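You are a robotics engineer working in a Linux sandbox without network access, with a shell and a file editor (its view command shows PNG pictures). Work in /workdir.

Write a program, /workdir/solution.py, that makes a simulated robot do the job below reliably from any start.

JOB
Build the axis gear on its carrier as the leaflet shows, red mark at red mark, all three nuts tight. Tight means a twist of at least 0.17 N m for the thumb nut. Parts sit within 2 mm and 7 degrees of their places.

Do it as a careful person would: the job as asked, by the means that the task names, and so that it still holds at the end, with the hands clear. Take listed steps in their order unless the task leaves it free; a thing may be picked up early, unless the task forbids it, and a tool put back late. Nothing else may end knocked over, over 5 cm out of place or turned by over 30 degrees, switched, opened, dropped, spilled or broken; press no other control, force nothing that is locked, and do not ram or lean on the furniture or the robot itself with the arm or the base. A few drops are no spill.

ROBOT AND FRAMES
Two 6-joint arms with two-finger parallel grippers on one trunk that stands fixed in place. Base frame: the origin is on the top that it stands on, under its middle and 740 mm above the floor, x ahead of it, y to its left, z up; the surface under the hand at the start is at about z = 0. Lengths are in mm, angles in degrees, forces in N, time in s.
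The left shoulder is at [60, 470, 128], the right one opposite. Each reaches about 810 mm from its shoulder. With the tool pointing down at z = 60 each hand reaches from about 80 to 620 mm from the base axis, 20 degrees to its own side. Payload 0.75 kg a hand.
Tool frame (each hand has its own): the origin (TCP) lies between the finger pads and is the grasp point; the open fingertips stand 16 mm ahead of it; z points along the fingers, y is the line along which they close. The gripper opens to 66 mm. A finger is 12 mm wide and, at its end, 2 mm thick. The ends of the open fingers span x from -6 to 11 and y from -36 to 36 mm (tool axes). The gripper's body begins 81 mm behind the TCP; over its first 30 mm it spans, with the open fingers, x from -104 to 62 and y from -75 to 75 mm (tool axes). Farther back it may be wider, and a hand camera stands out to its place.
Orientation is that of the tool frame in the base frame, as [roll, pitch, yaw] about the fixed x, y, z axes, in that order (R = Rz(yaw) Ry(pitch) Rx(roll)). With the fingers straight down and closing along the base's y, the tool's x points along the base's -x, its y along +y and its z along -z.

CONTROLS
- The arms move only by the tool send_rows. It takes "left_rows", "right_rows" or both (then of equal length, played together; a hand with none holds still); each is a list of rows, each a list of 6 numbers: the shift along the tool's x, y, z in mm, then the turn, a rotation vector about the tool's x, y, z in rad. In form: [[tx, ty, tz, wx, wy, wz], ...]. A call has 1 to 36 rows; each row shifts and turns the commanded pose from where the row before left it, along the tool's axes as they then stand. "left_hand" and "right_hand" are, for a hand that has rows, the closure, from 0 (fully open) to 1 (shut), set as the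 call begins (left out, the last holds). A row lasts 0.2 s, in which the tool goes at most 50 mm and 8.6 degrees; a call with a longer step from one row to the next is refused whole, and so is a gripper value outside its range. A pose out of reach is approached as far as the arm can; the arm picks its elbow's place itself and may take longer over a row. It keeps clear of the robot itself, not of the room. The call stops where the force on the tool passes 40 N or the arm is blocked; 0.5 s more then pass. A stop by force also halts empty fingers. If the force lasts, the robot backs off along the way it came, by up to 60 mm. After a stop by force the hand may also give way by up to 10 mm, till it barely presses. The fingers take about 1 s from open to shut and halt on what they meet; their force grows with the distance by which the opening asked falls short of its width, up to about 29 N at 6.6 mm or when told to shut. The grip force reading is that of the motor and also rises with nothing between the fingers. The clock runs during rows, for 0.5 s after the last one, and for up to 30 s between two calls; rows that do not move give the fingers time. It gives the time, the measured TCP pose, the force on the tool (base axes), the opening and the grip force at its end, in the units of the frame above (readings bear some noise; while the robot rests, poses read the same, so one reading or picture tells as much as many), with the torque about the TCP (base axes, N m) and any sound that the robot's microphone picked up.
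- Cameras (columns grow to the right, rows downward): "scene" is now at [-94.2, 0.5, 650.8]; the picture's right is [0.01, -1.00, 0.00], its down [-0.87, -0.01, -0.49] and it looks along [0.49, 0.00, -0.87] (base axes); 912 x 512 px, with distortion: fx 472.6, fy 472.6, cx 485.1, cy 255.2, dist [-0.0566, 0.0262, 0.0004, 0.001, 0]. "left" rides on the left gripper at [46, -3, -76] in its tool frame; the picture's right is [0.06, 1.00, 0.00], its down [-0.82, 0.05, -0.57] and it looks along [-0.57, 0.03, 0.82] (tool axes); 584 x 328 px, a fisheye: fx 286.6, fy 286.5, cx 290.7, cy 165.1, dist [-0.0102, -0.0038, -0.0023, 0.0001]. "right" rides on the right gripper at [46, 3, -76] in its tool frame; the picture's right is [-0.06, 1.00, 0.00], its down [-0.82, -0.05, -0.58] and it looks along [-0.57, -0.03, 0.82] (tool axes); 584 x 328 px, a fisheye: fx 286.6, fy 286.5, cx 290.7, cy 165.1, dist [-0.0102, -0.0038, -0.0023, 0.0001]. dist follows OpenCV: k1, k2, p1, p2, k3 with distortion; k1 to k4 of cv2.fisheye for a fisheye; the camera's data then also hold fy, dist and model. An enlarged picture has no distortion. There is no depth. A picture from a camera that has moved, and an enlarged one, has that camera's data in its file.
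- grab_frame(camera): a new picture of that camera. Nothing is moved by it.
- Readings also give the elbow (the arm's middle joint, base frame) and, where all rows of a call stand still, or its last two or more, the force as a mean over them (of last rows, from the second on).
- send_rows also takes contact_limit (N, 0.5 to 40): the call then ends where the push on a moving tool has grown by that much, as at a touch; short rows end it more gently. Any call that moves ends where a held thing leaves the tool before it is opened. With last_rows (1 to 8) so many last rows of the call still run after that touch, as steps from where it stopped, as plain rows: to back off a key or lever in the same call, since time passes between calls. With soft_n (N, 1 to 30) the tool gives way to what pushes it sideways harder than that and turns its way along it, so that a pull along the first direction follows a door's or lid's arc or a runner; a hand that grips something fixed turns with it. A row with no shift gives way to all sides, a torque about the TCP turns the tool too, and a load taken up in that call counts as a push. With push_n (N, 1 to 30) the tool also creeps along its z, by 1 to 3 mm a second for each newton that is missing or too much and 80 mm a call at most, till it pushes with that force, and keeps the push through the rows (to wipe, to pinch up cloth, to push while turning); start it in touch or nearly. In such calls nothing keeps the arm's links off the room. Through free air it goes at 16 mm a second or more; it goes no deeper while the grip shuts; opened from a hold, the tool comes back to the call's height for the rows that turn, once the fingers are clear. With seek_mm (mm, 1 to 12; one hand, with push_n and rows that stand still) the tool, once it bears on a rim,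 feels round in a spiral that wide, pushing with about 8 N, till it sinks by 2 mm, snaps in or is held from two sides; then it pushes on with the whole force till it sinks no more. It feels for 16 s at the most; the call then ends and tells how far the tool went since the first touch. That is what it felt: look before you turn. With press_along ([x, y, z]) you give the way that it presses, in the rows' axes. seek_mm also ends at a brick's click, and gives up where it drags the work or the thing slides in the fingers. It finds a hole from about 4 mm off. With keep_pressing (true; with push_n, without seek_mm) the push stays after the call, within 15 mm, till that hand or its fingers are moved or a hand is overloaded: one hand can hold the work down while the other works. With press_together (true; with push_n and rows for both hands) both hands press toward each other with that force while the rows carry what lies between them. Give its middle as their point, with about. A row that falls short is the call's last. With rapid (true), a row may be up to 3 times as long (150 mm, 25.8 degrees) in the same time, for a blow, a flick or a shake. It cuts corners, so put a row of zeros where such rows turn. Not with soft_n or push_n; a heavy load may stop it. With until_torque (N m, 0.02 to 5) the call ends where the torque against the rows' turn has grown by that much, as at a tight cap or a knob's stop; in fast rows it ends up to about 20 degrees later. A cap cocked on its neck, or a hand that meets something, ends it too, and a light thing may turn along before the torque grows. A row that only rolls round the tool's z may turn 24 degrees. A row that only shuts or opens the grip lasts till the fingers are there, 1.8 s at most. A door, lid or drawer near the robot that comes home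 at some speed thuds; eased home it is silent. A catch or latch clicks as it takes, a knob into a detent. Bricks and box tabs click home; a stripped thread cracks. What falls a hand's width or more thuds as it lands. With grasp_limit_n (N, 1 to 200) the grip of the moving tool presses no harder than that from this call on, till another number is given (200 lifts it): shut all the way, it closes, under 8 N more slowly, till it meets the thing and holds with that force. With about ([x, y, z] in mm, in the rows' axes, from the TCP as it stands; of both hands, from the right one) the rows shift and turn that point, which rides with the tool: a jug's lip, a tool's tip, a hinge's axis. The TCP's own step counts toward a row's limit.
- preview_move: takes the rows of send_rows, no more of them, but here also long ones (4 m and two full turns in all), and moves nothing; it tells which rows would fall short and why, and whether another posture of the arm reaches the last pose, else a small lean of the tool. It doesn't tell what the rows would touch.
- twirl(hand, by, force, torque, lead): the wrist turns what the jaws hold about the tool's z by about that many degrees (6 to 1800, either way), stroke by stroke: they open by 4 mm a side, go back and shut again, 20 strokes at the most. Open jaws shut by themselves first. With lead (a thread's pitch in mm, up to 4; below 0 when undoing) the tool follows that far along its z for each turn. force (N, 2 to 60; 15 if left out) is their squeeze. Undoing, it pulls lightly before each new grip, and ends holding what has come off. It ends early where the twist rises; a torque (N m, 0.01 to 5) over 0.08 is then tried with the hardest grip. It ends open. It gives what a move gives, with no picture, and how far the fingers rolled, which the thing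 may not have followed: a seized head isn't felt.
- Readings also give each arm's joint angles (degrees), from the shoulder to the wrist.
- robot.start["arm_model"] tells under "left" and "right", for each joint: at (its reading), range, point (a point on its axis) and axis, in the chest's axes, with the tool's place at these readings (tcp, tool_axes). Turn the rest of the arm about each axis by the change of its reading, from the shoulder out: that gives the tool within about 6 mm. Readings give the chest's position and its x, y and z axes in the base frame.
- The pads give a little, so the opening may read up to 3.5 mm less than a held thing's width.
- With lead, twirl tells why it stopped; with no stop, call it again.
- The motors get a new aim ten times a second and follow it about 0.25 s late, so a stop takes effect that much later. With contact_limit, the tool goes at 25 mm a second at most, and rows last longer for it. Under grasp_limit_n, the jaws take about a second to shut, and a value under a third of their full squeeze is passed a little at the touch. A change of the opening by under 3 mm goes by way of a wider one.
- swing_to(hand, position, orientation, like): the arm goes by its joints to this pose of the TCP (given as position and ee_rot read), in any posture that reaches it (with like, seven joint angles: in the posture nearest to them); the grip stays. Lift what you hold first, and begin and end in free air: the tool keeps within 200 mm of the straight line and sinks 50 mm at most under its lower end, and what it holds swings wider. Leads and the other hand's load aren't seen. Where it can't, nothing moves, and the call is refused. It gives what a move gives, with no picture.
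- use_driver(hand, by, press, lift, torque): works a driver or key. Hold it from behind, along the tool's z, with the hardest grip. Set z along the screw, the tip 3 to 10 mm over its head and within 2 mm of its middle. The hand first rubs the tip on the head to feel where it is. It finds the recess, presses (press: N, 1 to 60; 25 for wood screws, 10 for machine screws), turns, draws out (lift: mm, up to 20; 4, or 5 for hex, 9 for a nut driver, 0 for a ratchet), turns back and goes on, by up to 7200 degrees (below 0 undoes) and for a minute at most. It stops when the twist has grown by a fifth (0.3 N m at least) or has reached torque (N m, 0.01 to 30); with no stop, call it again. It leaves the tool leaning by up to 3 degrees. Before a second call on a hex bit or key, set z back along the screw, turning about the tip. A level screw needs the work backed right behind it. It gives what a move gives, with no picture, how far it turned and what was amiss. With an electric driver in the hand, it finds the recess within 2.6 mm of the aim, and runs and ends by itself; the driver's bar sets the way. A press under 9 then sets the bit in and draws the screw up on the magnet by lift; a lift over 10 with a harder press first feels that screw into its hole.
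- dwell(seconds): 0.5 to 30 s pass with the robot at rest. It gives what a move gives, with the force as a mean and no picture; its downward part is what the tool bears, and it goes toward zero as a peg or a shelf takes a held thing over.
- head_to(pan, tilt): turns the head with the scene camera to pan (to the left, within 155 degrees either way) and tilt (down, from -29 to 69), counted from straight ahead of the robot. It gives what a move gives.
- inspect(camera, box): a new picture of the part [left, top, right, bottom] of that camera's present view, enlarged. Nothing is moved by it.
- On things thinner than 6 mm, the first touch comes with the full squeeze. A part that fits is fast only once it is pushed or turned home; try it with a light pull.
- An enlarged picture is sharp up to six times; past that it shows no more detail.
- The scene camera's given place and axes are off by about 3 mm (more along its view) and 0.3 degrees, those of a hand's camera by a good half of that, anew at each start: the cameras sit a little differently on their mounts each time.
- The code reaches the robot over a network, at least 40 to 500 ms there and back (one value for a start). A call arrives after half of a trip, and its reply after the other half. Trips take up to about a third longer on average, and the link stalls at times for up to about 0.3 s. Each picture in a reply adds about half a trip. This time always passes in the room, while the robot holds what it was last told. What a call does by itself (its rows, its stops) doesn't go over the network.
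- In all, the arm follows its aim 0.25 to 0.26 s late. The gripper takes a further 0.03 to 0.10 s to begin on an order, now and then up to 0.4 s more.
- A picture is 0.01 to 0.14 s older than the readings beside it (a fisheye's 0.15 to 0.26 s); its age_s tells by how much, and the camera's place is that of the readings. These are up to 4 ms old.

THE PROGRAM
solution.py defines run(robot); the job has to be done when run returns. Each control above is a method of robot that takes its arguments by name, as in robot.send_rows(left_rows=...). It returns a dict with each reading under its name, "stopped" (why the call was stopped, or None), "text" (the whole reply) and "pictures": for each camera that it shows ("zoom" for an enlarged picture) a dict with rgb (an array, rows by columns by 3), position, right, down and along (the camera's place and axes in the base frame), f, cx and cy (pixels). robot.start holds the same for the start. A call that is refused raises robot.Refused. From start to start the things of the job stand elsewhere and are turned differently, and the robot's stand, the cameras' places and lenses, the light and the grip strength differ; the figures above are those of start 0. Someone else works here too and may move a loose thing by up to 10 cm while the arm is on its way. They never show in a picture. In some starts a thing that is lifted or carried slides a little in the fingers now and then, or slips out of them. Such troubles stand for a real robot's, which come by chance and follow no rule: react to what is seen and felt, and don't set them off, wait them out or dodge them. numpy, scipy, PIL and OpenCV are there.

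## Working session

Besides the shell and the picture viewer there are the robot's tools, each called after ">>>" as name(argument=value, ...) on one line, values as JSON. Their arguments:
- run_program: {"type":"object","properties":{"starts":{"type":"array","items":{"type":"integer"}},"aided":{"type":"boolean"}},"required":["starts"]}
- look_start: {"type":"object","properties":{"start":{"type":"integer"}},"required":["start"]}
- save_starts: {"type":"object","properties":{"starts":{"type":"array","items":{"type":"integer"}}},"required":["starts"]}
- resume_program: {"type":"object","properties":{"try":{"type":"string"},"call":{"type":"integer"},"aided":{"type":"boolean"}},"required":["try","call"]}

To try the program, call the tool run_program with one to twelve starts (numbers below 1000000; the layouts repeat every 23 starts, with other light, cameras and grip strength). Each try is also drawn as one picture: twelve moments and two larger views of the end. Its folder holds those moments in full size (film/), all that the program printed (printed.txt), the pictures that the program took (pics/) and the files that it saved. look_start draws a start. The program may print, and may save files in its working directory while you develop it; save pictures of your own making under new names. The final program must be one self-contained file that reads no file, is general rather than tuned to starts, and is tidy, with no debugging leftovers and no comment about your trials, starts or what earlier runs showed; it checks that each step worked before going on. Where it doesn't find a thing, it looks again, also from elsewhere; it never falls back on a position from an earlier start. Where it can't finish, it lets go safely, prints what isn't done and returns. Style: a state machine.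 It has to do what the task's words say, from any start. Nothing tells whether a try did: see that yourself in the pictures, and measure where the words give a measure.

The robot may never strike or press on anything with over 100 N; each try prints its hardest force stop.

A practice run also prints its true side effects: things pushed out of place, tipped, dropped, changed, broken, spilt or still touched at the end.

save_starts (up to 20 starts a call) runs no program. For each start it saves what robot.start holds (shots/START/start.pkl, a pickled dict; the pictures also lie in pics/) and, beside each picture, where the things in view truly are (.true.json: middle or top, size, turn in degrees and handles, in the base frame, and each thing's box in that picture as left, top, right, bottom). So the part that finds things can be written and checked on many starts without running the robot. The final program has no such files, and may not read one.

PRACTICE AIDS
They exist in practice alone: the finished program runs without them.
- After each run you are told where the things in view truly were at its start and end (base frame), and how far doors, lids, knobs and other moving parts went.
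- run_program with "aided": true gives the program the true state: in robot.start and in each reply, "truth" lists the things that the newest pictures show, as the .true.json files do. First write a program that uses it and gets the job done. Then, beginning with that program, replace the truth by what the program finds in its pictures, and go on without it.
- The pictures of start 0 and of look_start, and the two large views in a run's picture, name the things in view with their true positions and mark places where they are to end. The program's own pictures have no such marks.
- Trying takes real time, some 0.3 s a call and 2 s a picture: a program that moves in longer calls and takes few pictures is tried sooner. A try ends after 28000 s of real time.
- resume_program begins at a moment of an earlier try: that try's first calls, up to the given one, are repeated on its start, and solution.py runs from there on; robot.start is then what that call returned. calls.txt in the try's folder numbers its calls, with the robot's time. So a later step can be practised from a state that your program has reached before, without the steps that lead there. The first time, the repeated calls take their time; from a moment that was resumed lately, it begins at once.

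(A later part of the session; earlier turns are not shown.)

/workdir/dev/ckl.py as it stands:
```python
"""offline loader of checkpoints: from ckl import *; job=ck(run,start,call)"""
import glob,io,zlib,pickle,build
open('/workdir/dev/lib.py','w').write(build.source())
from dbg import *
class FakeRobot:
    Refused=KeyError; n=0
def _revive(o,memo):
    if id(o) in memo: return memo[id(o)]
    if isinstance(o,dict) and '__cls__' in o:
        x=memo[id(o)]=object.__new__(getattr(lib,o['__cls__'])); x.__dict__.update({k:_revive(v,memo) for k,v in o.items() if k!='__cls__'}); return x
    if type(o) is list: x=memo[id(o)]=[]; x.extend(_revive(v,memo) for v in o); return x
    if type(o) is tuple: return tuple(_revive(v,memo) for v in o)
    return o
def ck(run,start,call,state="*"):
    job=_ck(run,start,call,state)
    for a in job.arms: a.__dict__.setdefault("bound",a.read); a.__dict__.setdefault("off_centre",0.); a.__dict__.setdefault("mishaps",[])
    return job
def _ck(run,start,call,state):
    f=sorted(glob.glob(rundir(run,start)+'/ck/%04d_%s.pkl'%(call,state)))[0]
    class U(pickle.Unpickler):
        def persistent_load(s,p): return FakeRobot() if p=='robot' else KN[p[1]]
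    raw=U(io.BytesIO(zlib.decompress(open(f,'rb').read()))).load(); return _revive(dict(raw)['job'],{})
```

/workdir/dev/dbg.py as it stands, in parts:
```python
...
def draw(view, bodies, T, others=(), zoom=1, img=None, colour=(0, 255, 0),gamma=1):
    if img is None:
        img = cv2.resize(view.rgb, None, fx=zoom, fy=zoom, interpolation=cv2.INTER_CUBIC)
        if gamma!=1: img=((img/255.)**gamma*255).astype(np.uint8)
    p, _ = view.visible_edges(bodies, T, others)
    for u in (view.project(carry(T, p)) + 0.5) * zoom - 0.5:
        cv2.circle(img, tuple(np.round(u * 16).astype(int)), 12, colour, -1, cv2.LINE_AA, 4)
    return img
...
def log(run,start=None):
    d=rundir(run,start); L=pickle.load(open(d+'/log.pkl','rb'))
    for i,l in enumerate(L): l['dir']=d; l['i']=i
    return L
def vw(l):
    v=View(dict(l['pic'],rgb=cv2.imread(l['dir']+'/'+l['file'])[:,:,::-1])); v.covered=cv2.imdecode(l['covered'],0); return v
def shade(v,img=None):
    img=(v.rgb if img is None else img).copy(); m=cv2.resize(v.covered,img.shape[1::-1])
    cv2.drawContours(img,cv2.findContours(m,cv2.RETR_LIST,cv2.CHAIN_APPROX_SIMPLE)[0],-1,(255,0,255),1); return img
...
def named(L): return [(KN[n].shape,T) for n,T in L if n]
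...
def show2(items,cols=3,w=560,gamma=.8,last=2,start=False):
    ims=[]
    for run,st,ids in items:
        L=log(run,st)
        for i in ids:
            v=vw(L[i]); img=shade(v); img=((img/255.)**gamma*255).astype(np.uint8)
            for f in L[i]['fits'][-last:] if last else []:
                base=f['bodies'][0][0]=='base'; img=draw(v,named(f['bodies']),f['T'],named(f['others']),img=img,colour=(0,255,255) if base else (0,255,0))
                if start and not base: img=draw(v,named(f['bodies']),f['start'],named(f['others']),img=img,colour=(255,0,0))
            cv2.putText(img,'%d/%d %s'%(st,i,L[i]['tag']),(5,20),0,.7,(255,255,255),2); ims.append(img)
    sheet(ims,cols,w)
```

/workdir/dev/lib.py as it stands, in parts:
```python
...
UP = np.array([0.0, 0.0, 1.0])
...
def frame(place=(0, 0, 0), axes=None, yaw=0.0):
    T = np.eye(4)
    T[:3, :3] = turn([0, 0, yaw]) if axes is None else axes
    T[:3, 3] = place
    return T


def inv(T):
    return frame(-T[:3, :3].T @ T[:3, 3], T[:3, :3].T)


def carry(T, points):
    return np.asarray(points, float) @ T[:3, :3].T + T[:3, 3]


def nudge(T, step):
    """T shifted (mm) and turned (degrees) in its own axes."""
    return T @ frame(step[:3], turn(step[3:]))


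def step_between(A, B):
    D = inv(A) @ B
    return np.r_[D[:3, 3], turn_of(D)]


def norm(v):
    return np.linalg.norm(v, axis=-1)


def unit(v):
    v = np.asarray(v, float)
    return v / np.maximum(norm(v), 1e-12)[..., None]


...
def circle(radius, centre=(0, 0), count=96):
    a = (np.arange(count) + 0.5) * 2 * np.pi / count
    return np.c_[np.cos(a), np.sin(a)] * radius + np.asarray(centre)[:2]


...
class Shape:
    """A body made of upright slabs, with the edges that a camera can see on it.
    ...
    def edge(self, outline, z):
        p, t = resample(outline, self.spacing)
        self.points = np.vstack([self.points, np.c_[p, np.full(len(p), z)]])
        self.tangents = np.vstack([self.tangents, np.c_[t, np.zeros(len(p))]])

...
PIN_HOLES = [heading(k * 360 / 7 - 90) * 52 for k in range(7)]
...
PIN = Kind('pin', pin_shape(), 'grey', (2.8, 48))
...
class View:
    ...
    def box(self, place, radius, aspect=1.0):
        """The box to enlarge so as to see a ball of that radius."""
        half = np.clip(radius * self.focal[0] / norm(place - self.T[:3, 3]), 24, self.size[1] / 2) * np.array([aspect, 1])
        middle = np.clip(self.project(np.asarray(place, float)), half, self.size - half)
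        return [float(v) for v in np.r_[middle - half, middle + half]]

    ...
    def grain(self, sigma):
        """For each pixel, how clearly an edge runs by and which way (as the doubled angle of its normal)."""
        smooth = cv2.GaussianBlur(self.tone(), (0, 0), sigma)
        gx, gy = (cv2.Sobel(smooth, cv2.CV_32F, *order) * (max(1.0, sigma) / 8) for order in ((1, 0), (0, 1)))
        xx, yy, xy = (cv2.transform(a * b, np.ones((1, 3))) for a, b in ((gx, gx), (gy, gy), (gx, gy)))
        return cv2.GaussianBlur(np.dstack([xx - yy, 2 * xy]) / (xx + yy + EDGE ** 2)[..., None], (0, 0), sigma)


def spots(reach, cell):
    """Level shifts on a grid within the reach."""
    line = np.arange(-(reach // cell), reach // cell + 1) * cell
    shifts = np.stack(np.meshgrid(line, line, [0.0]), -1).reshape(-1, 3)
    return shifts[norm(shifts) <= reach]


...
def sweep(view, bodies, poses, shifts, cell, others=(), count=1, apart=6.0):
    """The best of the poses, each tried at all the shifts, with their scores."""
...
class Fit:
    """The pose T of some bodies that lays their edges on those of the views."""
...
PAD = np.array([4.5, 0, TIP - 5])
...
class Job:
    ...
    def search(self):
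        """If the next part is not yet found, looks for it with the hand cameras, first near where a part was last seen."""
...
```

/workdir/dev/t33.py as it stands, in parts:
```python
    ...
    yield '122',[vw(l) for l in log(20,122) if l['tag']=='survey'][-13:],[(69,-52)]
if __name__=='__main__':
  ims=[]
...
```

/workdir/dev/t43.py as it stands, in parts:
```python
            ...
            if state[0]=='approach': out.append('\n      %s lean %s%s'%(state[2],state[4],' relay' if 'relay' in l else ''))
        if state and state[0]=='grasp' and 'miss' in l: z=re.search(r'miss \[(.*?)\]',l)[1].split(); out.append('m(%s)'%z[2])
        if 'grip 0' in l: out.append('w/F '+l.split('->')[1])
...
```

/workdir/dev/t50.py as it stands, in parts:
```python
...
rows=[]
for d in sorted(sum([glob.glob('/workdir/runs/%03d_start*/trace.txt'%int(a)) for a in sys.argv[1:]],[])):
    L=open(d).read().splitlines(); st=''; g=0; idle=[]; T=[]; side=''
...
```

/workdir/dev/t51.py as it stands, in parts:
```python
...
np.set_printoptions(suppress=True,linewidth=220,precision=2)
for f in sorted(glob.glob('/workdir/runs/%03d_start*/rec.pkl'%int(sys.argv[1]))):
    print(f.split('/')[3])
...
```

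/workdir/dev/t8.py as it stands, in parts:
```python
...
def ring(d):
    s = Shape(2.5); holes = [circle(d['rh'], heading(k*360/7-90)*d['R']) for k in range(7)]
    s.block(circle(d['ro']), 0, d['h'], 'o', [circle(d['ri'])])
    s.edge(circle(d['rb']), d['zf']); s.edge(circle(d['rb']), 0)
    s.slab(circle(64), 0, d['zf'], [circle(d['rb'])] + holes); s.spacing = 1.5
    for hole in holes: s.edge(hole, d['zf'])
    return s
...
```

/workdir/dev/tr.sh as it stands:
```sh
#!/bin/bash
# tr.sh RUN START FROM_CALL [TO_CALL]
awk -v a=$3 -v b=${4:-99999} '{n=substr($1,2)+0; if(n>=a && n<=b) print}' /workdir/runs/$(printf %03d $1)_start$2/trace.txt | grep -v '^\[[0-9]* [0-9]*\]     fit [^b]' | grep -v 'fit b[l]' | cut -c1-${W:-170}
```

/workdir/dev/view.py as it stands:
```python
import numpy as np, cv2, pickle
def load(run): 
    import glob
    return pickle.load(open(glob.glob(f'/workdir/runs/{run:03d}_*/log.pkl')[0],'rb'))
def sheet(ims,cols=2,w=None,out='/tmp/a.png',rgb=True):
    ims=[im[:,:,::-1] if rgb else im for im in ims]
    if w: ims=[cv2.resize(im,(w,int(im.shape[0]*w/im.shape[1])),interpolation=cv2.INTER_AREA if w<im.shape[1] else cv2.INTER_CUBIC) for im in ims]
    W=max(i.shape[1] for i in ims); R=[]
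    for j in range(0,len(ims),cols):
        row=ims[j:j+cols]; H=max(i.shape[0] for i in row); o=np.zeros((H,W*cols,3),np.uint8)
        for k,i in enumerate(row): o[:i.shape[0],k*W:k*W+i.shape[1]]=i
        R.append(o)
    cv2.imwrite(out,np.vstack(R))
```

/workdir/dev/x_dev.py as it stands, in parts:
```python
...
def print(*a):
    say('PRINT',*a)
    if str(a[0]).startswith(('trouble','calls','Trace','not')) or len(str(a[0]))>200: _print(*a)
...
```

View /tmp/a.png

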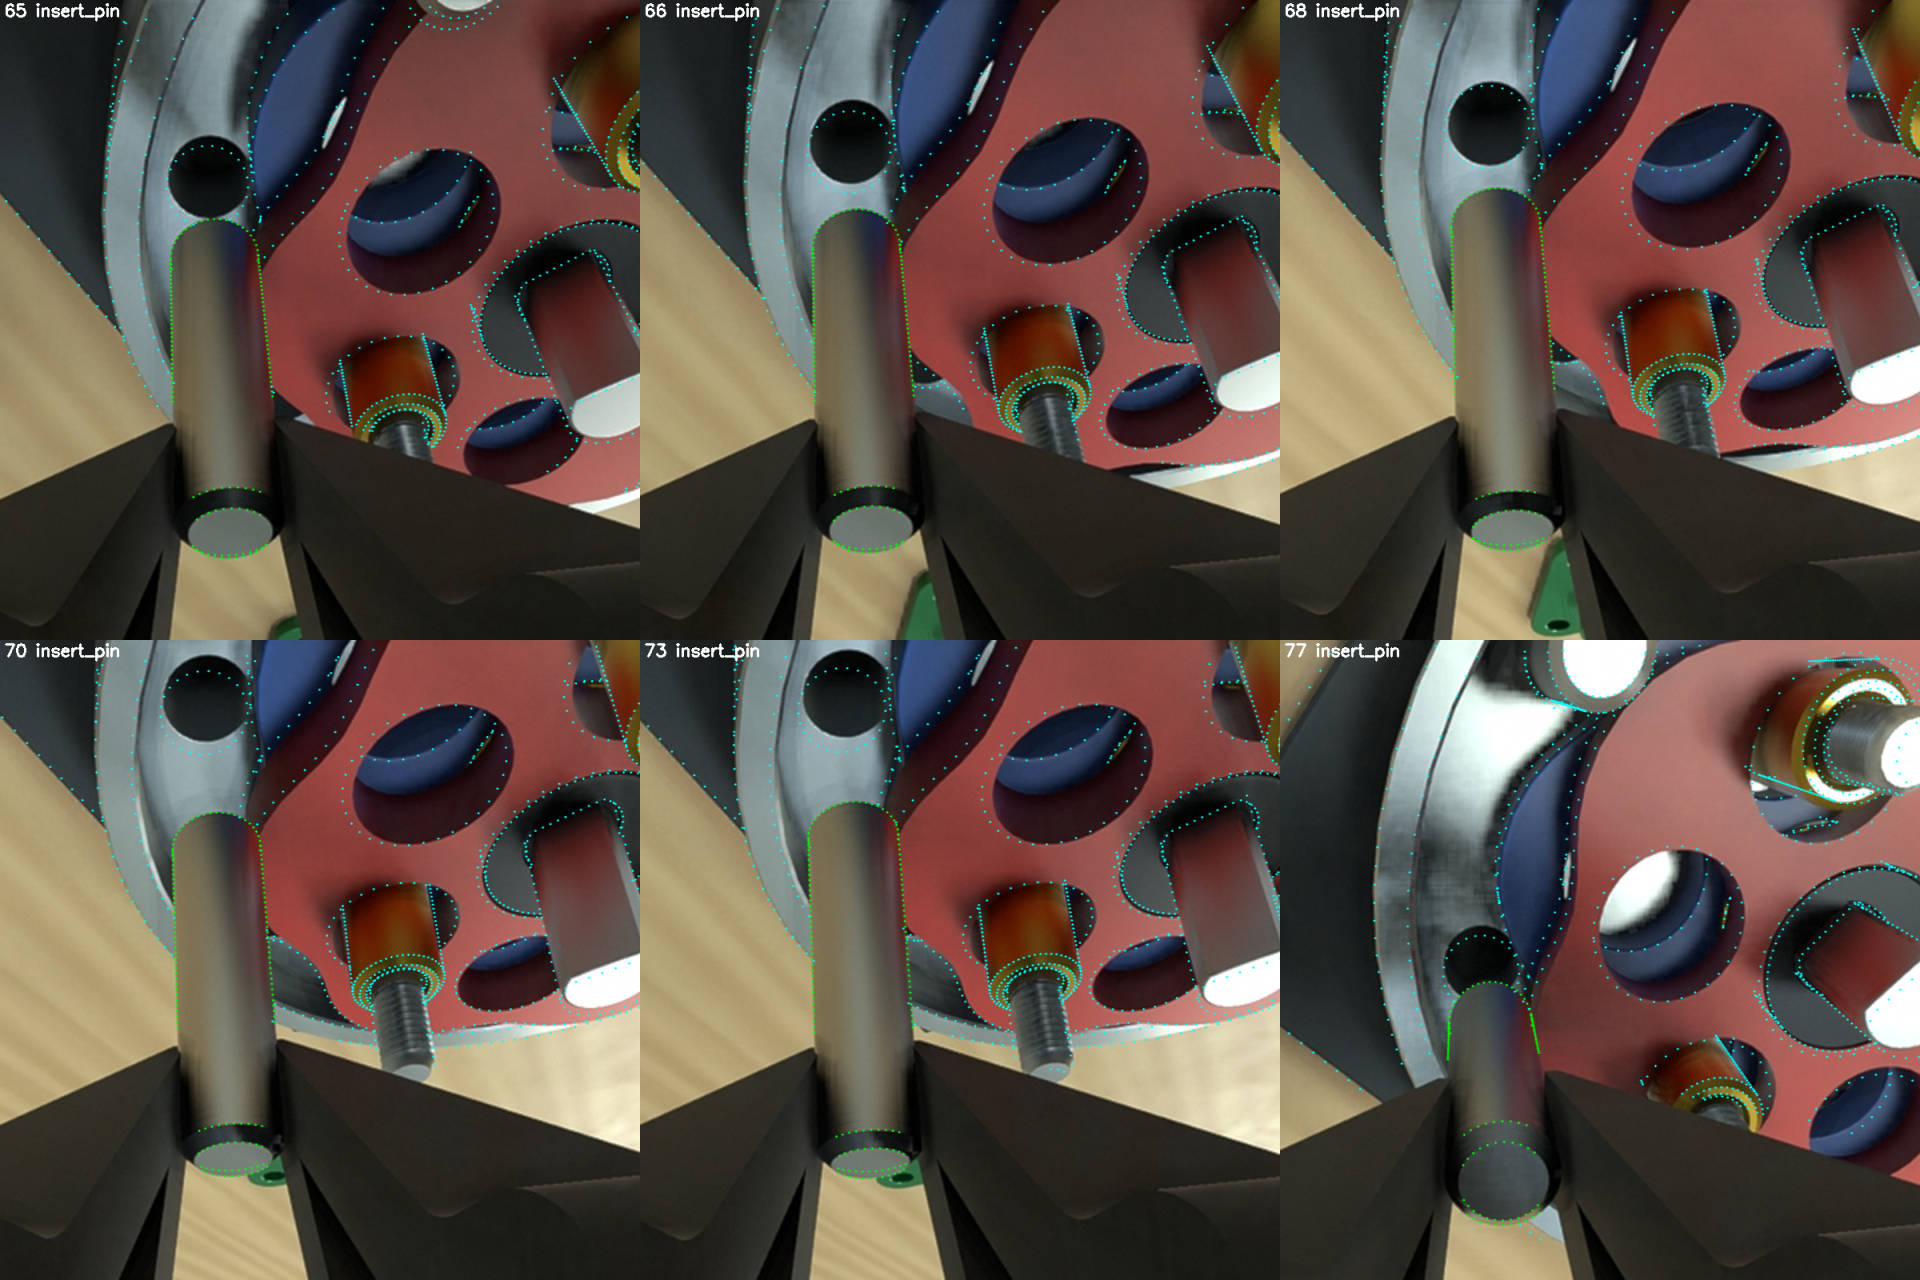

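```bash
cd /workdir/dev; cat > t55.py <<'E'
"""pin inserts: offset of the real hole from the modelled one, against the outcome"""
from ckl import *
import re,sys,os
hole=Shape(0.5); hole.edge(circle(6.35),14)
for run in map(int,sys.argv[1:]):
  for d in sorted(glob.glob('/workdir/runs/%03d_start*'%run)):
    st=int(d.split('start')[1]); L=log(run,st); tr=open(d+'/trace.txt').read().splitlines(); out=[]
    for l in L:
        if l['tag']!='insert_pin': continue
        k=next(i for i,x in enumerate(tr) if x.endswith('  look %d'%l['i'])); ms=[]
        for x in tr[k+1:]:
            if ' look ' in x or '==' in x: break
            if ' miss ' in x: ms.append(float(re.search(r'miss \[(.*?)\]',x)[1].split()[2]))
        ok='==' in x and 'release' in x
        v=vw(l); fp,fb=l['fits'][-2:]; B=[(s,fb['T']@T) for s,T in named(fb['bodies'])]; ring=B[1][1]
        P=min((ring@frame(h) for h in PIN_HOLES),key=lambda T:norm(T[:2,3]-fp['T'][:2,3]))
        others=B[2:]+[(PIN.shape,fp['T'])]
        sw=sweep(v,[(hole,np.eye(4))],[P],spots(3.5,.5),.5,others)
        f=Fit([v],[(hole,np.eye(4))],sw[0][1] if sw else P,[2,2,.01,.01,.01,.01],others,(.7,.3,.2))
        o=f.T[:3,3]-P[:3,3]; rad=unit((P[:3,3]-ring[:3,3])*[1,1,0]); tan=np.cross(UP,rad)
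        out.append('%s%d:t%+.1f r%+.1f s%.1f n%d%s'%('' if ok else '*',l['i'],o@tan,o@rad,f.share,f.count,'' if ok else ' '+str([round(m) for m in ms[:3]])))
    print(run,st,' | '.join(out),flush=True)
E
python t55.py 27 25
```

```text
27 160 60:t+0.1 r-0.2 s0.8 n54 | *64:t+0.1 r-0.1 s0.7 n79 [0, 8, -1] | *65:t-1.5 r-0.2 s0.7 n79 [0, 9, 0] | *66:t-1.6 r-0.3 s0.7 n79 [1, 9, 1] | *67:t-1.6 r-0.3 s0.7 n79 [0, 8, 0] | *68:t-0.6 r-0.5 s0.7 n79 [1, 7, 0] | *69:t-2.3 r-0.2 s0.7 n79 [0, 9, 1] | *70:t-2.1 r-0.3 s0.7 n76 [0, 8, 0] | *71:t-1.9 r-0.5 s0.7 n79 [0, 7, 0] | *72:t-0.5 r-0.8 s0.7 n79 [0, 6, 0] | *73:t-2.4 r-0.6 s0.7 n73 [1, 8] | *77:t-1.5 r-0.5 s0.5 n57 [0, 6, 0] | *78:t-1.5 r-0.4 s0.5 n57 [0, 6, 1] | *79:t-1.5 r-0.5 s0.5 n61 [0, 6, 0] | *80:t-1.4 r-0.1 s0.5 n62 [2, 7, 0] | 81:t-1.3 r-0.2 s0.5 n64 | *85:t-0.8 r-0.6 s0.9 n44 [-4, 9, 0] | *86:t-0.8 r-0.6 s0.8 n36 [1, 9, -1] | *87:t-0.8 r-0.6 s0.8 n33 [-1, 9, -1] | *88:t-0.7 r-0.6 s0.8 n36 [0, 9, -1] | *89:t-0.7 r-0.6 s0.9 n43 [-2, 8, 1] | 90:t-0.7 r-0.6 s0.8 n43 | 108:t-0.5 r-0.1 s0.9 n19 | 112:t-0.7 r-0.1 s0.8 n28 | 116:t-1.2 r+0.0 s0.7 n53 | 122:t-1.3 r-0.2 s0.8 n55
27 162 56:t-0.1 r-0.1 s0.9 n24 | 60:t-0.0 r-0.0 s0.9 n25 | 64:t-0.4 r-0.3 s0.8 n28 | *68:t+0.0 r+0.0 s0.0 n0 [1, 7, 0] | *69:t+0.0 r+0.0 s0.0 n0 [3, 0, 6] | *70:t+0.0 r+0.0 s0.0 n0 [2, 7, 2] | 71:t+0.0 r+0.0 s0.0 n0 | 75:t-0.5 r+0.5 s0.6 n19 | 79:t+0.0 r+0.1 s0.8 n28 | 83:t+0.1 r-0.3 s0.5 n79
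27 164 59:t+0.0 r-0.1 s0.8 n58 | 63:t+0.1 r-0.0 s0.7 n64 | *67:t+0.4 r-0.0 s0.8 n20 [0, 9, -3] | 68:t+0.4 r-0.0 s0.9 n22 | 72:t-1.0 r-0.4 s0.8 n56 | 76:t-0.4 r-0.2 s0.8 n50 | 80:t-0.3 r-0.6 s0.6 n65 | 84:t-0.1 r-0.3 s0.7 n58
27 166 71:t-0.0 r-0.1 s0.9 n56 | 75:t-0.1 r-0.2 s0.7 n34 | 79:t-0.6 r-0.2 s0.8 n21 | 83:t-0.2 r-0.5 s0.5 n79 | 87:t-0.3 r-0.7 s0.9 n20 | 91:t+0.2 r-0.7 s0.9 n25 | 95:t+0.5 r+0.1 s0.9 n57
27 168 64:t-0.2 r+0.0 s0.7 n26 | 68:t-0.9 r-0.1 s0.9 n29 | *72:t-0.3 r-0.7 s0.6 n60 [1, 9, -1] | *73:t-0.5 r-0.7 s0.6 n60 [1, 10, 0] | *74:t-0.6 r-0.6 s0.5 n79 [0, 11, 0] | *75:t-0.4 r-0.5 s0.6 n59 [1, 9, -1] | *76:t-0.2 r-0.4 s0.6 n58 [1, 9, 1] | *77:t-0.2 r-0.5 s0.5 n61 [0, 7, 1] | *78:t-0.2 r-0.4 s0.5 n62 [-1, 7, -3] | *79:t-0.2 r-0.4 s0.5 n62 [2, 7, 1] | *80:t-0.3 r-0.4 s0.5 n58 [2, 7, 2] | *81:t-0.4 r-0.4 s0.5 n62 [-1, 6] | 99:t-0.1 r-0.5 s0.7 n22 | 103:t-0.2 r-0.5 s0.7 n47 | 107:t+0.6 r-0.1 s0.8 n47 | 111:t+0.7 r-0.1 s0.8 n49
27 170 *71:t+0.0 r-0.2 s0.9 n59 [0, 4, 1] | 72:t+0.3 r-0.3 s0.8 n57 | *76:t+0.9 r-0.1 s0.7 n54 [-1, 7, -2] | 77:t+0.0 r+0.1 s0.8 n50 | 81:t+0.5 r-0.2 s0.6 n26 | 85:t+0.1 r-0.0 s0.6 n58 | 89:t-0.0 r-0.0 s1.0 n20 | 93:t+0.3 r-0.2 s0.8 n27 | 97:t+0.2 r-0.2 s0.8 n54
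27 172 71:t-0.0 r-0.3 s0.6 n57 | 75:t-0.2 r-0.2 s0.8 n30 | 79:t+0.1 r-0.1 s0.6 n51 | 83:t-0.4 r-0.1 s0.8 n48 | 87:t-0.4 r-0.6 s0.8 n28 | 91:t+0.0 r-0.5 s0.6 n21 | 95:t+0.2 r-0.3 s0.6 n53
27 174 85:t+0.1 r-0.2 s0.6 n55 | 89:t+0.0 r-0.0 s0.7 n53 | 93:t-0.3 r+0.1 s0.7 n38 | 97:t-0.0 r+0.1 s0.8 n16 | 101:t-0.0 r-0.0 s0.9 n29 | 105:t+0.2 r-0.2 s0.7 n56 | 109:t+0.1 r-0.1 s0.8 n56
25 139 56:t+0.0 r-0.1 s0.8 n36 | 60:t+0.1 r-0.0 s0.9 n30 | 64:t+0.3 r-0.2 s0.9 n23 | 68:t+0.0 r+0.0 s0.0 n0 | 72:t+0.0 r+0.0 s0.0 n0 | 76:t-1.5 r+0.7 s0.8 n37 | 80:t+0.0 r-0.2 s0.5 n68
25 141 73:t+0.1 r-0.2 s0.7 n56 | 77:t+0.0 r-0.0 s0.5 n72 | *81:t-0.1 r-0.1 s0.9 n20 [0, 4, 0] | *82:t+0.2 r-0.1 s0.9 n21 [0, 10, 0] | *83:t+0.2 r-0.1 s0.9 n20 [0, 10, 1] | *84:t+0.2 r-0.1 s0.9 n25 [1, 4, -1] | 85:t+0.4 r-0.3 s0.9 n25 | 89:t+0.2 r-0.2 s0.8 n56 | 93:t+0.4 r-0.5 s0.8 n62 | 97:t+0.7 r-0.1 s0.5 n79 | 101:t+0.3 r-0.0 s0.6 n58
25 142 70:t+0.1 r-0.2 s0.7 n58 | 74:t+0.2 r-0.2 s0.7 n41 | 78:t-0.2 r-0.3 s0.9 n25 | 82:t-0.1 r-0.4 s0.8 n54 | 86:t-0.0 r-0.1 s0.9 n58 | 90:t-0.2 r-0.1 s0.6 n58 | 94:t+0.1 r-0.1 s0.6 n37
25 144 70:t-0.4 r-0.2 s0.6 n57 | 74:t-0.6 r+0.1 s0.5 n69 | 78:t+0.4 r+0.2 s0.7 n35 | 82:t-0.7 r-0.2 s0.6 n27 | 86:t-0.7 r+0.1 s0.8 n31 | 90:t-0.1 r-0.3 s0.7 n57 | 94:t+0.1 r-0.2 s0.6 n61
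25 148 57:t+0.1 r-0.3 s0.9 n52 | 61:t+0.6 r-0.4 s0.8 n55 | 65:t-0.0 r-0.1 s0.8 n39 | 69:t-0.0 r-0.1 s0.8 n34 | 73:t-0.1 r-0.0 s0.9 n36 | *77:t+1.3 r-0.1 s0.7 n59 [1, 9, -2] | *78:t+1.2 r-0.0 s0.7 n54 [1, 9, 1] | 79:t+1.2 r-0.0 s0.6 n58 | 83:t+0.1 r-0.2 s0.7 n58
25 153 57:t+0.1 r-0.3 s0.6 n53 | 61:t+0.0 r-0.1 s0.8 n36 | 65:t+0.0 r-0.1 s0.9 n21 | 69:t-0.1 r-0.0 s0.8 n59 | 73:t+1.9 r+1.8 s0.3 n29 | 77:t+0.1 r-0.4 s0.7 n30 | 81:t+0.3 r-0.3 s0.6 n56
25 158 85:t+0.0 r-0.3 s0.6 n55 | 89:t+0.2 r-0.2 s0.6 n65 | 93:t+0.2 r-0.1 s0.7 n46 | 97:t+0.1 r-0.0 s0.7 n57 | 101:t+0.2 r+0.0 s0.5 n79 | 105:t+0.1 r-0.1 s0.5 n77 | 109:t+0.1 r-0.2 s0.7 n58
25 159 73:t+0.0 r-0.1 s0.9 n55 | 91:t-0.0 r+0.1 s0.8 n53 | 95:t+0.8 r+1.4 s0.4 n32 | *99:t-0.1 r-0.0 s0.9 n21 [1, 8, 0] | 100:t-0.1 r-0.1 s0.7 n21 | 104:t-0.1 r-0.2 s0.9 n29 | 108:t+0.1 r-0.4 s0.7 n64 | 116:t-0.1 r-0.2 s0.8 n52
```

```bash
cd /workdir/dev; ./tr.sh 27 168 258 276; cat > t56.py <<'E'
from dbg import *
import sys
def crops(items,box=(60,460,170,430),z=3,cols=6,w=330,gamma=.7):
    ims=[]
    for run,st,ids in items:
        L=log(run,st)
        for i in ids:
            v=vw(L[i]); img=cv2.resize(v.rgb,None,fx=z,fy=z,interpolation=cv2.INTER_CUBIC); img=((img/255.)**gamma*255).astype(np.uint8)
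            for f in L[i]['fits'][-2:]:
                base=f['bodies'][0][0]=='base'; img=draw(v,named(f['bodies']),f['T'],named(f['others']),zoom=z,img=img,colour=(0,255,255) if base else (0,255,0))
            img=np.ascontiguousarray(img[box[0]*z:box[1]*z,box[2]*z:box[3]*z]); cv2.putText(img,'%d/%d %s'%(st,i,L[i]['tag']),(5,30),0,1.2,(255,255,255),2); ims.append(img)
    sheet(ims,cols,w)
if __name__=='__main__': crops([(27,168,[70,71,72,73,74,75,77,81])],cols=4,w=480)
E
python t56.py
```

```text
[258 474]   look 70
[258 474]     best pin share 0.67 n 219 [ 0.44  0.91 -0.11 -0.05 -0.15 -0.  ] rivals 
[258 474] == grasp pin
[259 477]   miss [0.37 0.37 2.42] dq [-0.01 -0.15 -0.18 -0.12  0.34  0.11] F [ 1.  -1.6  2.9]
[260 481]   miss [ 0.59  0.33 -0.68] dq [-0.06 -0.04  0.22 -0.01 -0.27  0.01] F [ 2.  -1.1  1.9]
[261 482]   grip 0 -> 10.9 23.5
[261 482] == bring pin
[264 487]   look 71
[264 487]     best pin share 0.37 n 153 [ -1.02   0.2    2.97   0.49 -12.17   0.05] rivals 0.22@2 0.36@4 0.31@8
[264 487]     fit base share 0.28 n 1506 [-0.05  0.12  0.06  0.1  -0.03  0.06]
[264 487] == insert pin
[265 491]   miss [ 0.25 -0.51  0.7 ] dq [ 0.14 -0.06 -0.06 -0.25 -0.05  0.04] F [ 1.4 -0.6  2.5]
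[267 492]   look 72
[267 492]     best pin share 0.19 n 152 [ 0.03  0.12 -0.04  2.57 -0.1  -0.  ] rivals 0.38@19 0.35@16 0.36@14
[267 492]     fit base share 0.33 n 1232 [ 0.23  0.43  0.11  0.1  -0.15  0.09]
[268 496]   miss [ 1.32 -0.93  1.14] dq [-0.07  0.01 -0.26 -0.   -0.02  0.03] F [ 2.1 -1.4  2.3]
[269 498]   miss [ 4.63 -3.36  9.19] dq [-0.26 -0.58 -0.93 -0.01  0.3  -0.3 ] F [ 2.4 -2.5 15. ]
[270 501]   miss [ 0.51 -0.46 -1.19] dq [-0.11  0.17 -0.04  0.18 -0.15  0.07] F [ 0.8 -0.3  1.8]
[272 502]   look 73
[272 502]     best pin share 0.40 n 148 [-0.26 -1.58  0.9  -1.03 -0.82 -0.  ] rivals 0.31@18 0.35@15 0.36@17
[272 502]     fit base share 0.36 n 1226 [ 0.28 -0.14  0.15  0.04 -0.11  0.22]
[273 506]   miss [ 2.04 -1.76  1.42] dq [ 0.04  0.14 -0.52 -0.25  0.03  0.04] F [ 2.5 -0.4  2.5]
[274 508]   miss [ 4.81 -2.26  9.95] dq [-0.17 -0.74 -0.81 -0.36  0.4  -0.22] F [ 2.2 -2.1 15.4]
[275 512]   miss [-0.87  0.57 -0.16] dq [ 0.02 -0.19  0.34  0.06 -0.16 -0.02] F [ 1.2 -0.4  2.1]
```

View /tmp/a.png

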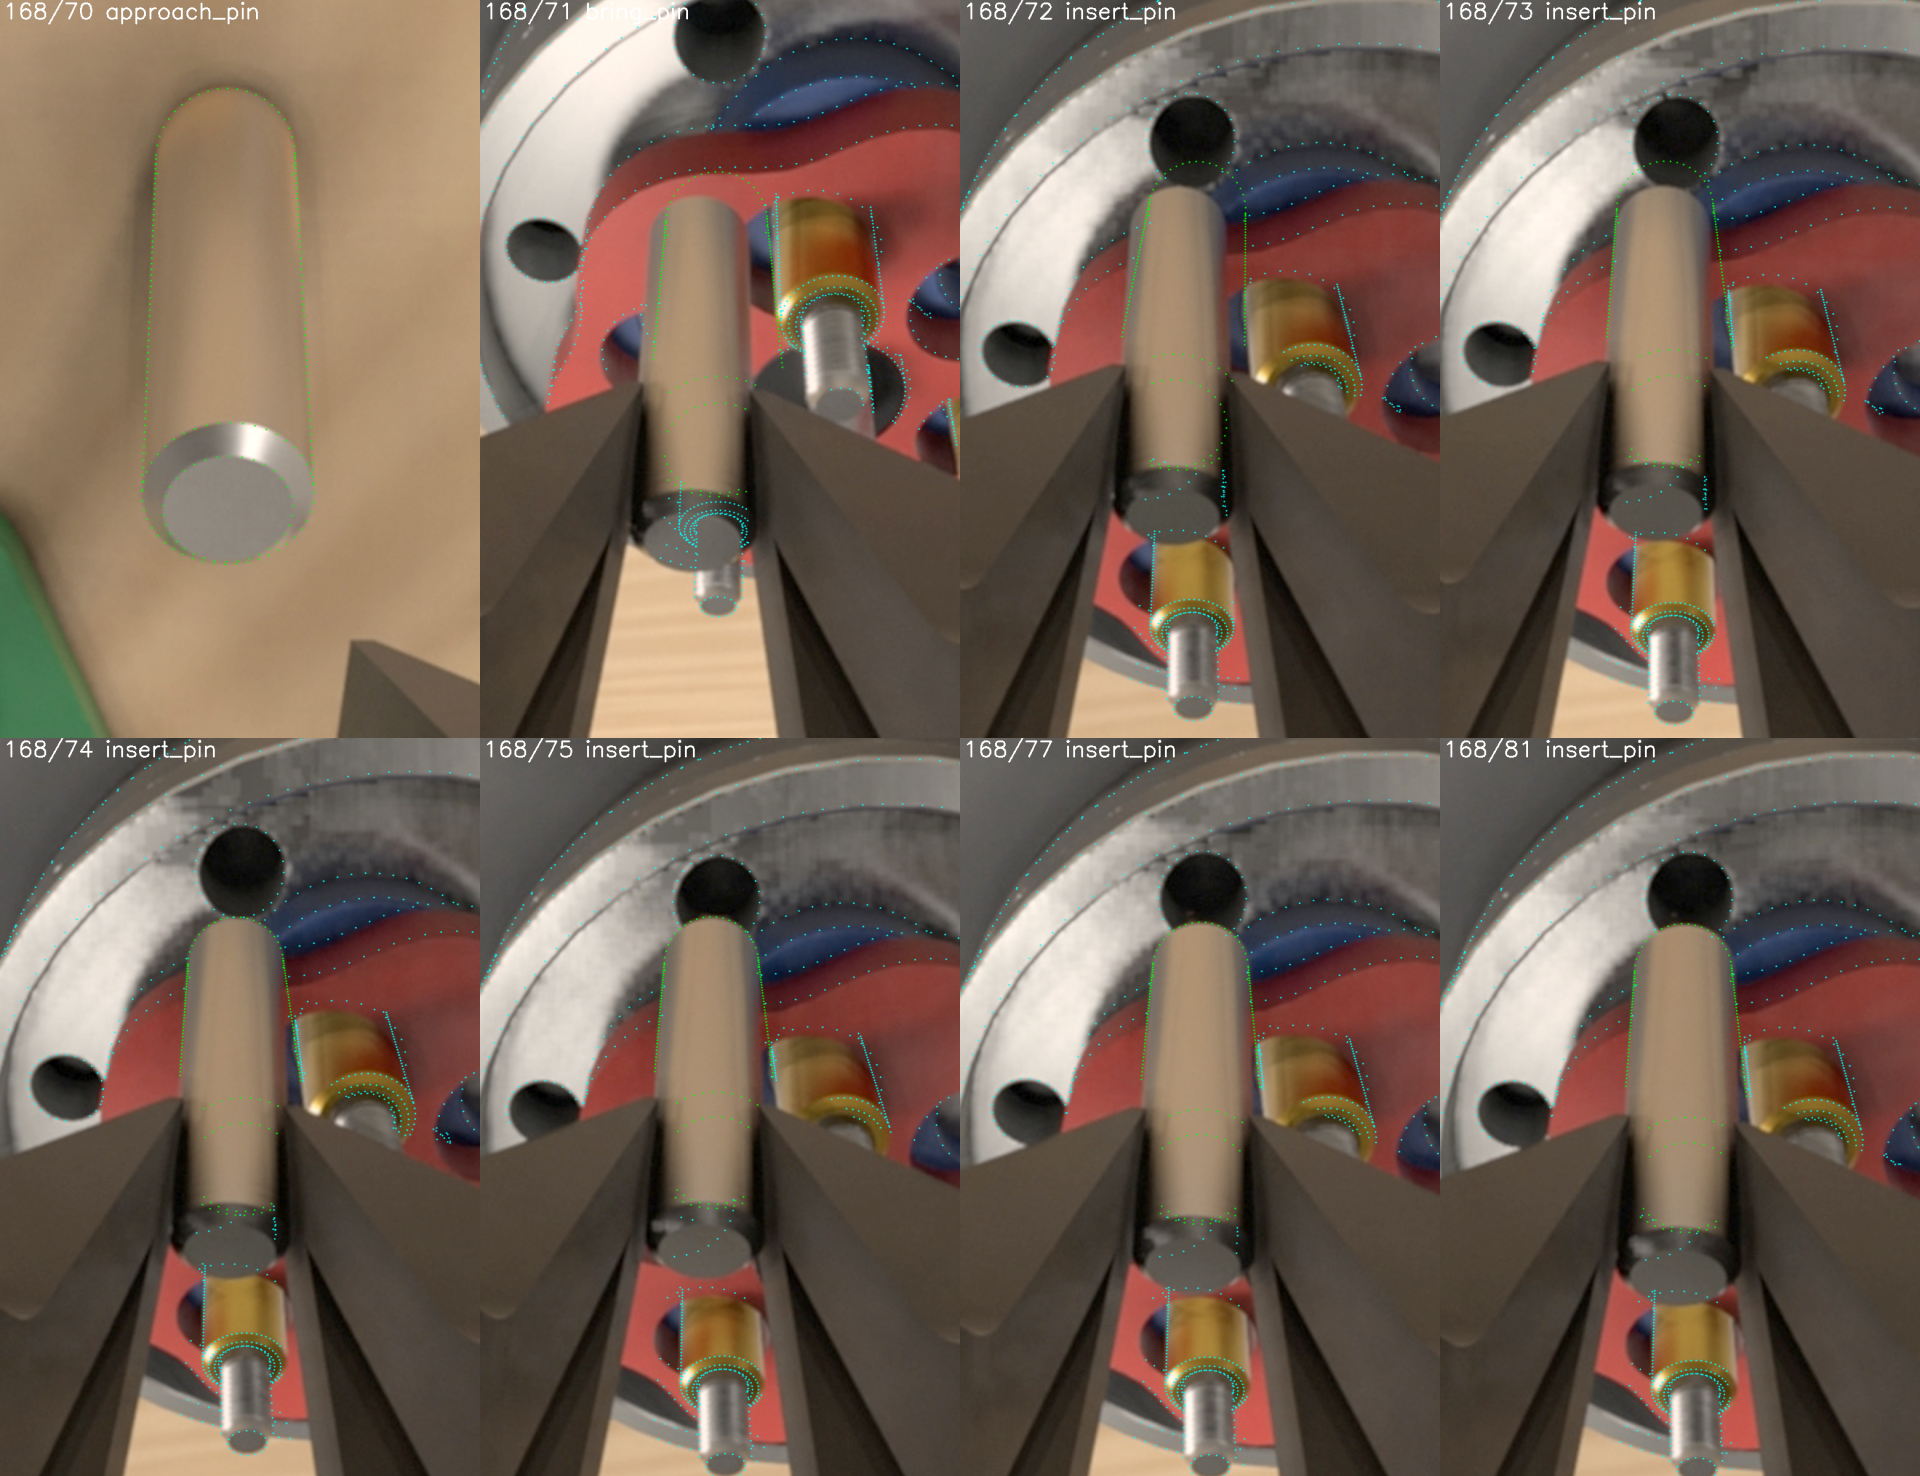

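```bash
cd /workdir/dev; cat > t57.py <<'E'
from ckl import *
L=log(27,168); ims=[]
for i in (63,67,71,72,75,81,82):
    l=L[i]; v=vw(l); f=[f for f in l['fits'] if f['bodies'][0][0]=='pin'][-1]; tool=l['tool']
    T0=f['start'] if i<=71 else T0k
    if i==71: T0k=T0; H=inv(tool)@T0
    if i>71: T0=tool@H
    print(i,'held0',(inv(tool)@T0)[:3,3],'top',carry(inv(tool)@T0,UP*48),'w',l['width'],'fit',carry(inv(tool)@f['T'],[[0,0,0],[0,0,48]]).ravel(),round(f['share'],2))
    pivot=tool@frame(PAD); res=[]
    poses=[nudge(pivot,[0,0,0,0,p,0])@inv(pivot)@T0 for p in range(-24,25,3)]
    for s,T in sweep(v,PIN.body,poses,spots(22,1)[:,:2]@tool[:3,[0,2]].T,1,[],count=8,apart=3):
        F=Fit([v],PIN.body,T,[2,2,2,3,3,0],[],(1.5,.7,.3,.2)); res.append((F.share,s,F.T))
    for sh,s,T in sorted(res,key=lambda r:-r[0])[:3]: print('   %.2f %.2f'%(sh,s),carry(inv(tool)@T,[[0,0,0],[0,0,48]]).ravel())
    T=max(res,key=lambda r:r[0])[2]; ims.append(np.ascontiguousarray(draw(v,PIN.body,T,zoom=3,gamma=.7)[180:1380,510:1290]))
sheet(ims,4,400)
E
python t57.py; ./tr.sh 27 168 261 264; grep -n -i "slid" ../runs/027_start168/*.txt | head
```

```text
63 held0 [ 3.4   0.   47.53] top [ 3.54 -0.09 -0.47] w 10.9 fit [ 2.08 -0.46 45.83  2.46 -0.42 -2.16] 0.67
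   0.62 0.32 [ 2.32 -0.52 42.72 17.44  0.12 -2.84]
   0.48 0.34 [ 2.07  1.94 50.59 16.56  0.69  4.85]
   0.42 0.33 [ 3.49  0.13 47.57 17.8  -0.    1.75]
67 held0 [10.44 -0.   48.87] top [ 2.14 -0.13  1.6 ] w 10.5 fit [ 9.98 -0.27 47.71  2.37  0.14  0.32] 0.61
   0.37 0.39 [ 1.88 -0.74 61.1  10.75  0.13 13.93]
   0.35 0.42 [ 5.64  0.45 64.03  9.67 -0.59 16.21]
   0.33 0.36 [ 2.39 -0.7  57.96 11.29  0.2  10.81]
71 held0 [18.19  0.   46.8 ] top [1.71 0.01 1.72] w 10.9 fit [18.13  0.2  43.66 11.52 -0.2  -3.88] 0.37
   0.37 0.35 [10.46 -0.11 66.94 -2.26 -0.65 20.66]
   0.36 0.36 [ 20.7   -1.08  33.    18.48  -0.94 -14.95]
   0.34 0.38 [ 20.35  -1.15  36.1   20.08  -0.84 -11.9 ]
72 held0 [18.19  0.   46.8 ] top [1.71 0.01 1.72] w 10.9 fit [18.11  0.32 43.71 11.59 -2.23 -3.78] 0.19
   0.43 0.36 [10.38 -0.28 67.26 -2.61 -0.35 21.05]
   0.41 0.37 [ 9.09 -0.23 67.52 10.11 -0.19 19.53]
   0.40 0.33 [ 9.48 -0.23 64.8  10.17 -0.2  16.8 ]
75 held0 [18.19  0.   46.8 ] top [1.71 0.01 1.72] w 10.6 fit [15.47 -1.09 44.07 10.98 -0.79 -3.72] 0.51
   0.44 0.43 [10.02  0.7  68.72  2.04 -0.04 21.4 ]
   0.44 0.40 [11.14  0.55 65.15 -2.31  0.15 19.08]
   0.43 0.49 [ 9.78  0.62 68.23  7.21  0.32 20.3 ]
81 held0 [18.19 -0.   46.8 ] top [1.71 0.01 1.72] w 10.7 fit [15.32 -0.9  46.28  9.44 -0.36 -1.35] 0.48
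   0.40 0.50 [11.11 -1.4  62.31 12.2  -0.49 14.33]
   0.40 0.58 [ 9.64  0.62 71.17  7.28  0.54 23.22]
   0.36 0.47 [ 7.36 -1.57 64.17 10.9  -0.56 16.31]
82 held0 [18.19  0.   46.8 ] top [1.71 0.01 1.72] w 10.8 fit [16.41  0.87 46.65 10.09  1.41 -0.93] 0.38
   0.36 0.43 [10.41  0.28 70.09  9.79  1.05 22.1 ]
   0.34 0.40 [10.64  0.3  68.39 11.08  1.11 20.4 ]
   0.32 0.37 [ 6.59  0.18 67.88 10.29  1.1  20.03]
[261 482]   grip 0 -> 10.9 23.5
[261 482] == bring pin
[264 487]   look 71
[264 487]     best pin share 0.37 n 153 [ -1.02   0.2    2.97   0.49 -12.17   0.05] rivals 0.22@2 0.36@4 0.31@8
[264 487]     fit base share 0.28 n 1506 [-0.05  0.12  0.06  0.1  -0.03  0.06]
[264 487] == insert pin
```

View /tmp/a.png

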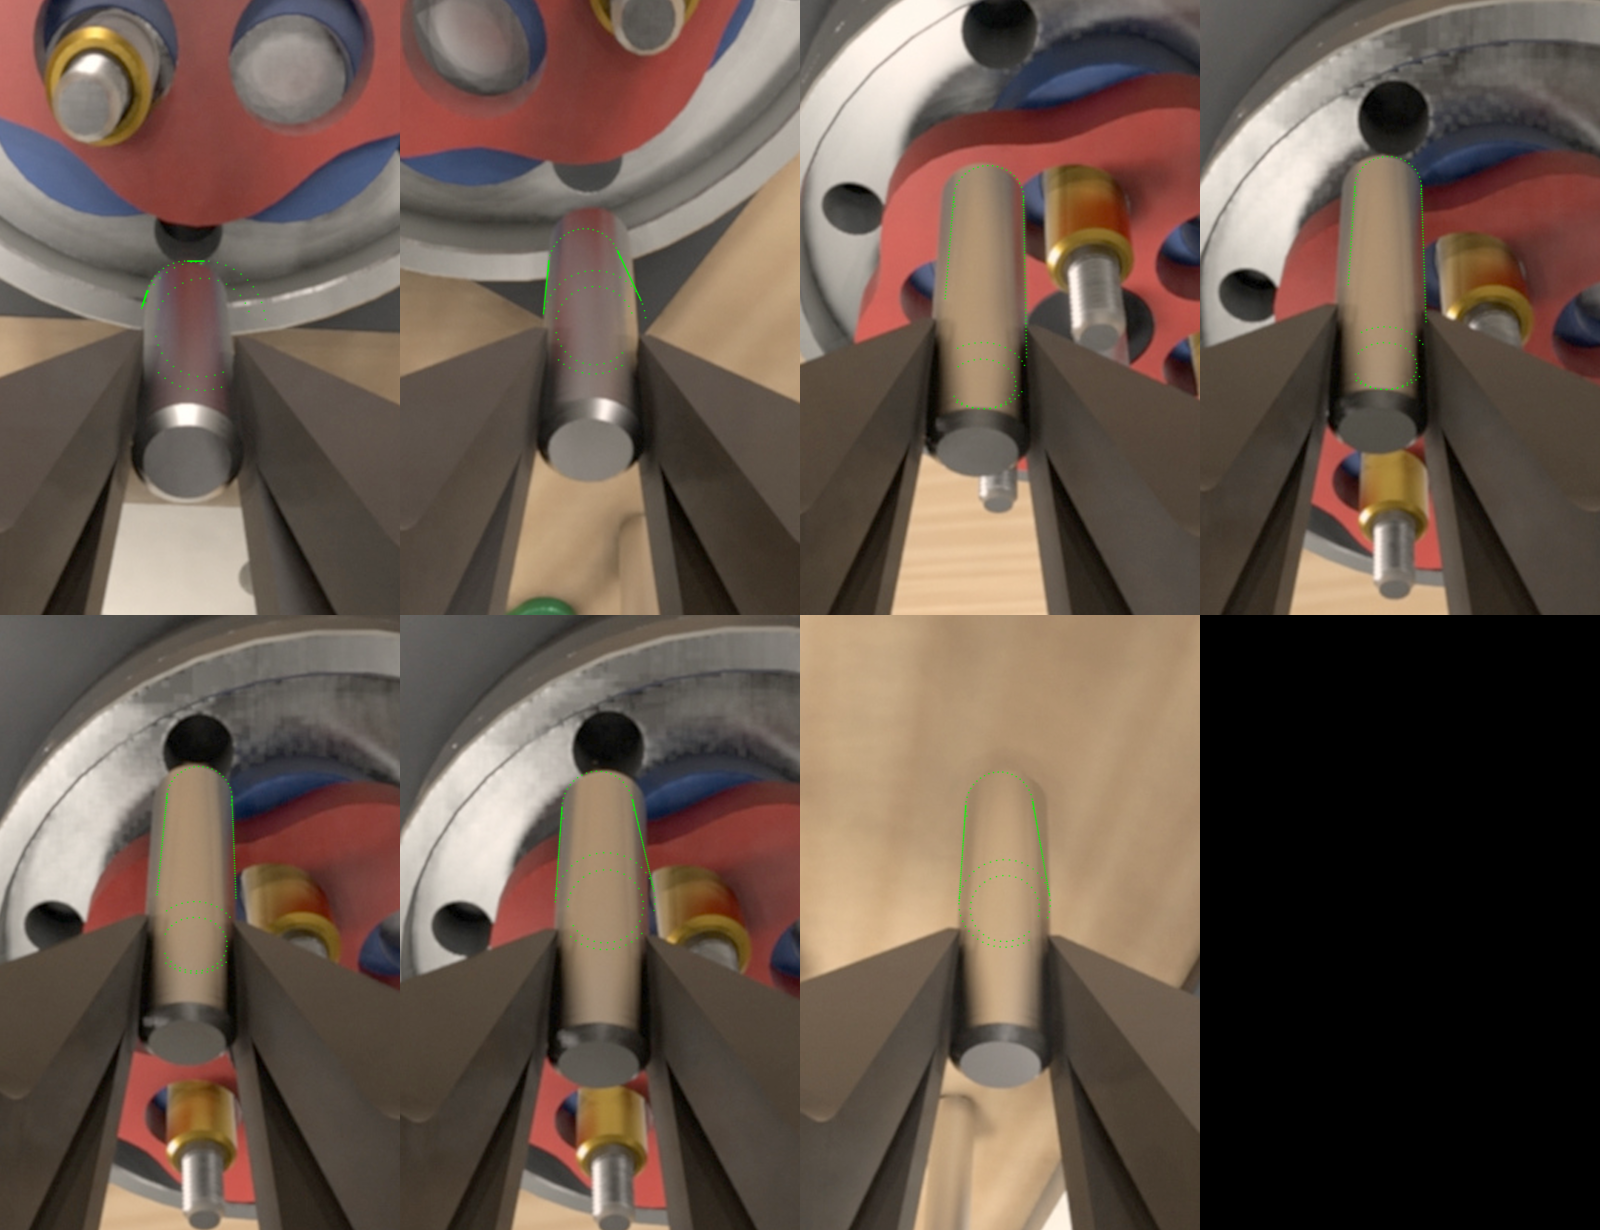

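```bash
cd /workdir/dev; cat > t58.py <<'E'
from ckl import *
L=log(27,168); ims=[]
l=L[71]; v=vw(l); f=[f for f in l['fits'] if f['bodies'][0][0]=='pin'][-1]; tool=l['tool']; T0=f['start']; others=named(f['others'])
def im(T,o=()): return np.ascontiguousarray(draw(v,PIN.body,T,o,zoom=3,gamma=.7,img=cv2.resize(shade(v),None,fx=3,fy=3))[180:1380,510:1290])
ims.append(im(T0,others))
F=Fit([v],PIN.body,T0,[2,2,2,3,3,0],others,(1.5,.7,.3,.2)); ims.append(im(F.T,others)); print(F.share,step_between(T0,F.T))
R=[]
for dx in range(-6,7,1):
  for dz in (-4,-2,0,2,4):
    T=frame(tool[:3,:3]@[dx,0,dz])@T0; F=Fit([v],PIN.body,T,[2,.5,2,1,3,0],others,(.7,.3,.2)); R.append((F.share,dx,dz,F.T))
R.sort(key=lambda r:-r[0])
for r in R[:6]: print(r[:3],carry(inv(tool)@r[3],[[0,0,0],[0,0,48]]).ravel())
ims.append(im(R[0][3],others))
g=v.grain(1.0); ims.append(cv2.resize(np.clip(np.dstack([128+128*g[...,0],128+128*g[...,1],128+0*g[...,0]]),0,255).astype(np.uint8),None,fx=3,fy=3)[180:1380,510:1290].copy())
sheet(ims,4,480)
E
python t58.py
```

```text
0.22417116901801085 [-0.61  0.88  0.67 -0.17  1.56  0.  ]
(0.38695852306119455, -3, 0) [14.61  0.1  46.56 -0.88 -1.16  1.14]
(0.37835004238495434, -4, 0) [14.27  0.08 46.82 -1.   -1.16  1.33]
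(0.37241152198433564, -5, 2) [13.03  0.01 48.22 -1.73 -1.1   2.56]
(0.367454693740895, -3, 2) [14.24  0.08 47.68 -1.54 -1.11  2.36]
(0.3671351852303912, -2, 0) [15.03  0.1  46.59 -0.96 -1.12  1.35]
(0.36329416188442104, -4, 2) [13.24  0.01 48.39 -1.85 -1.09  2.83]
```

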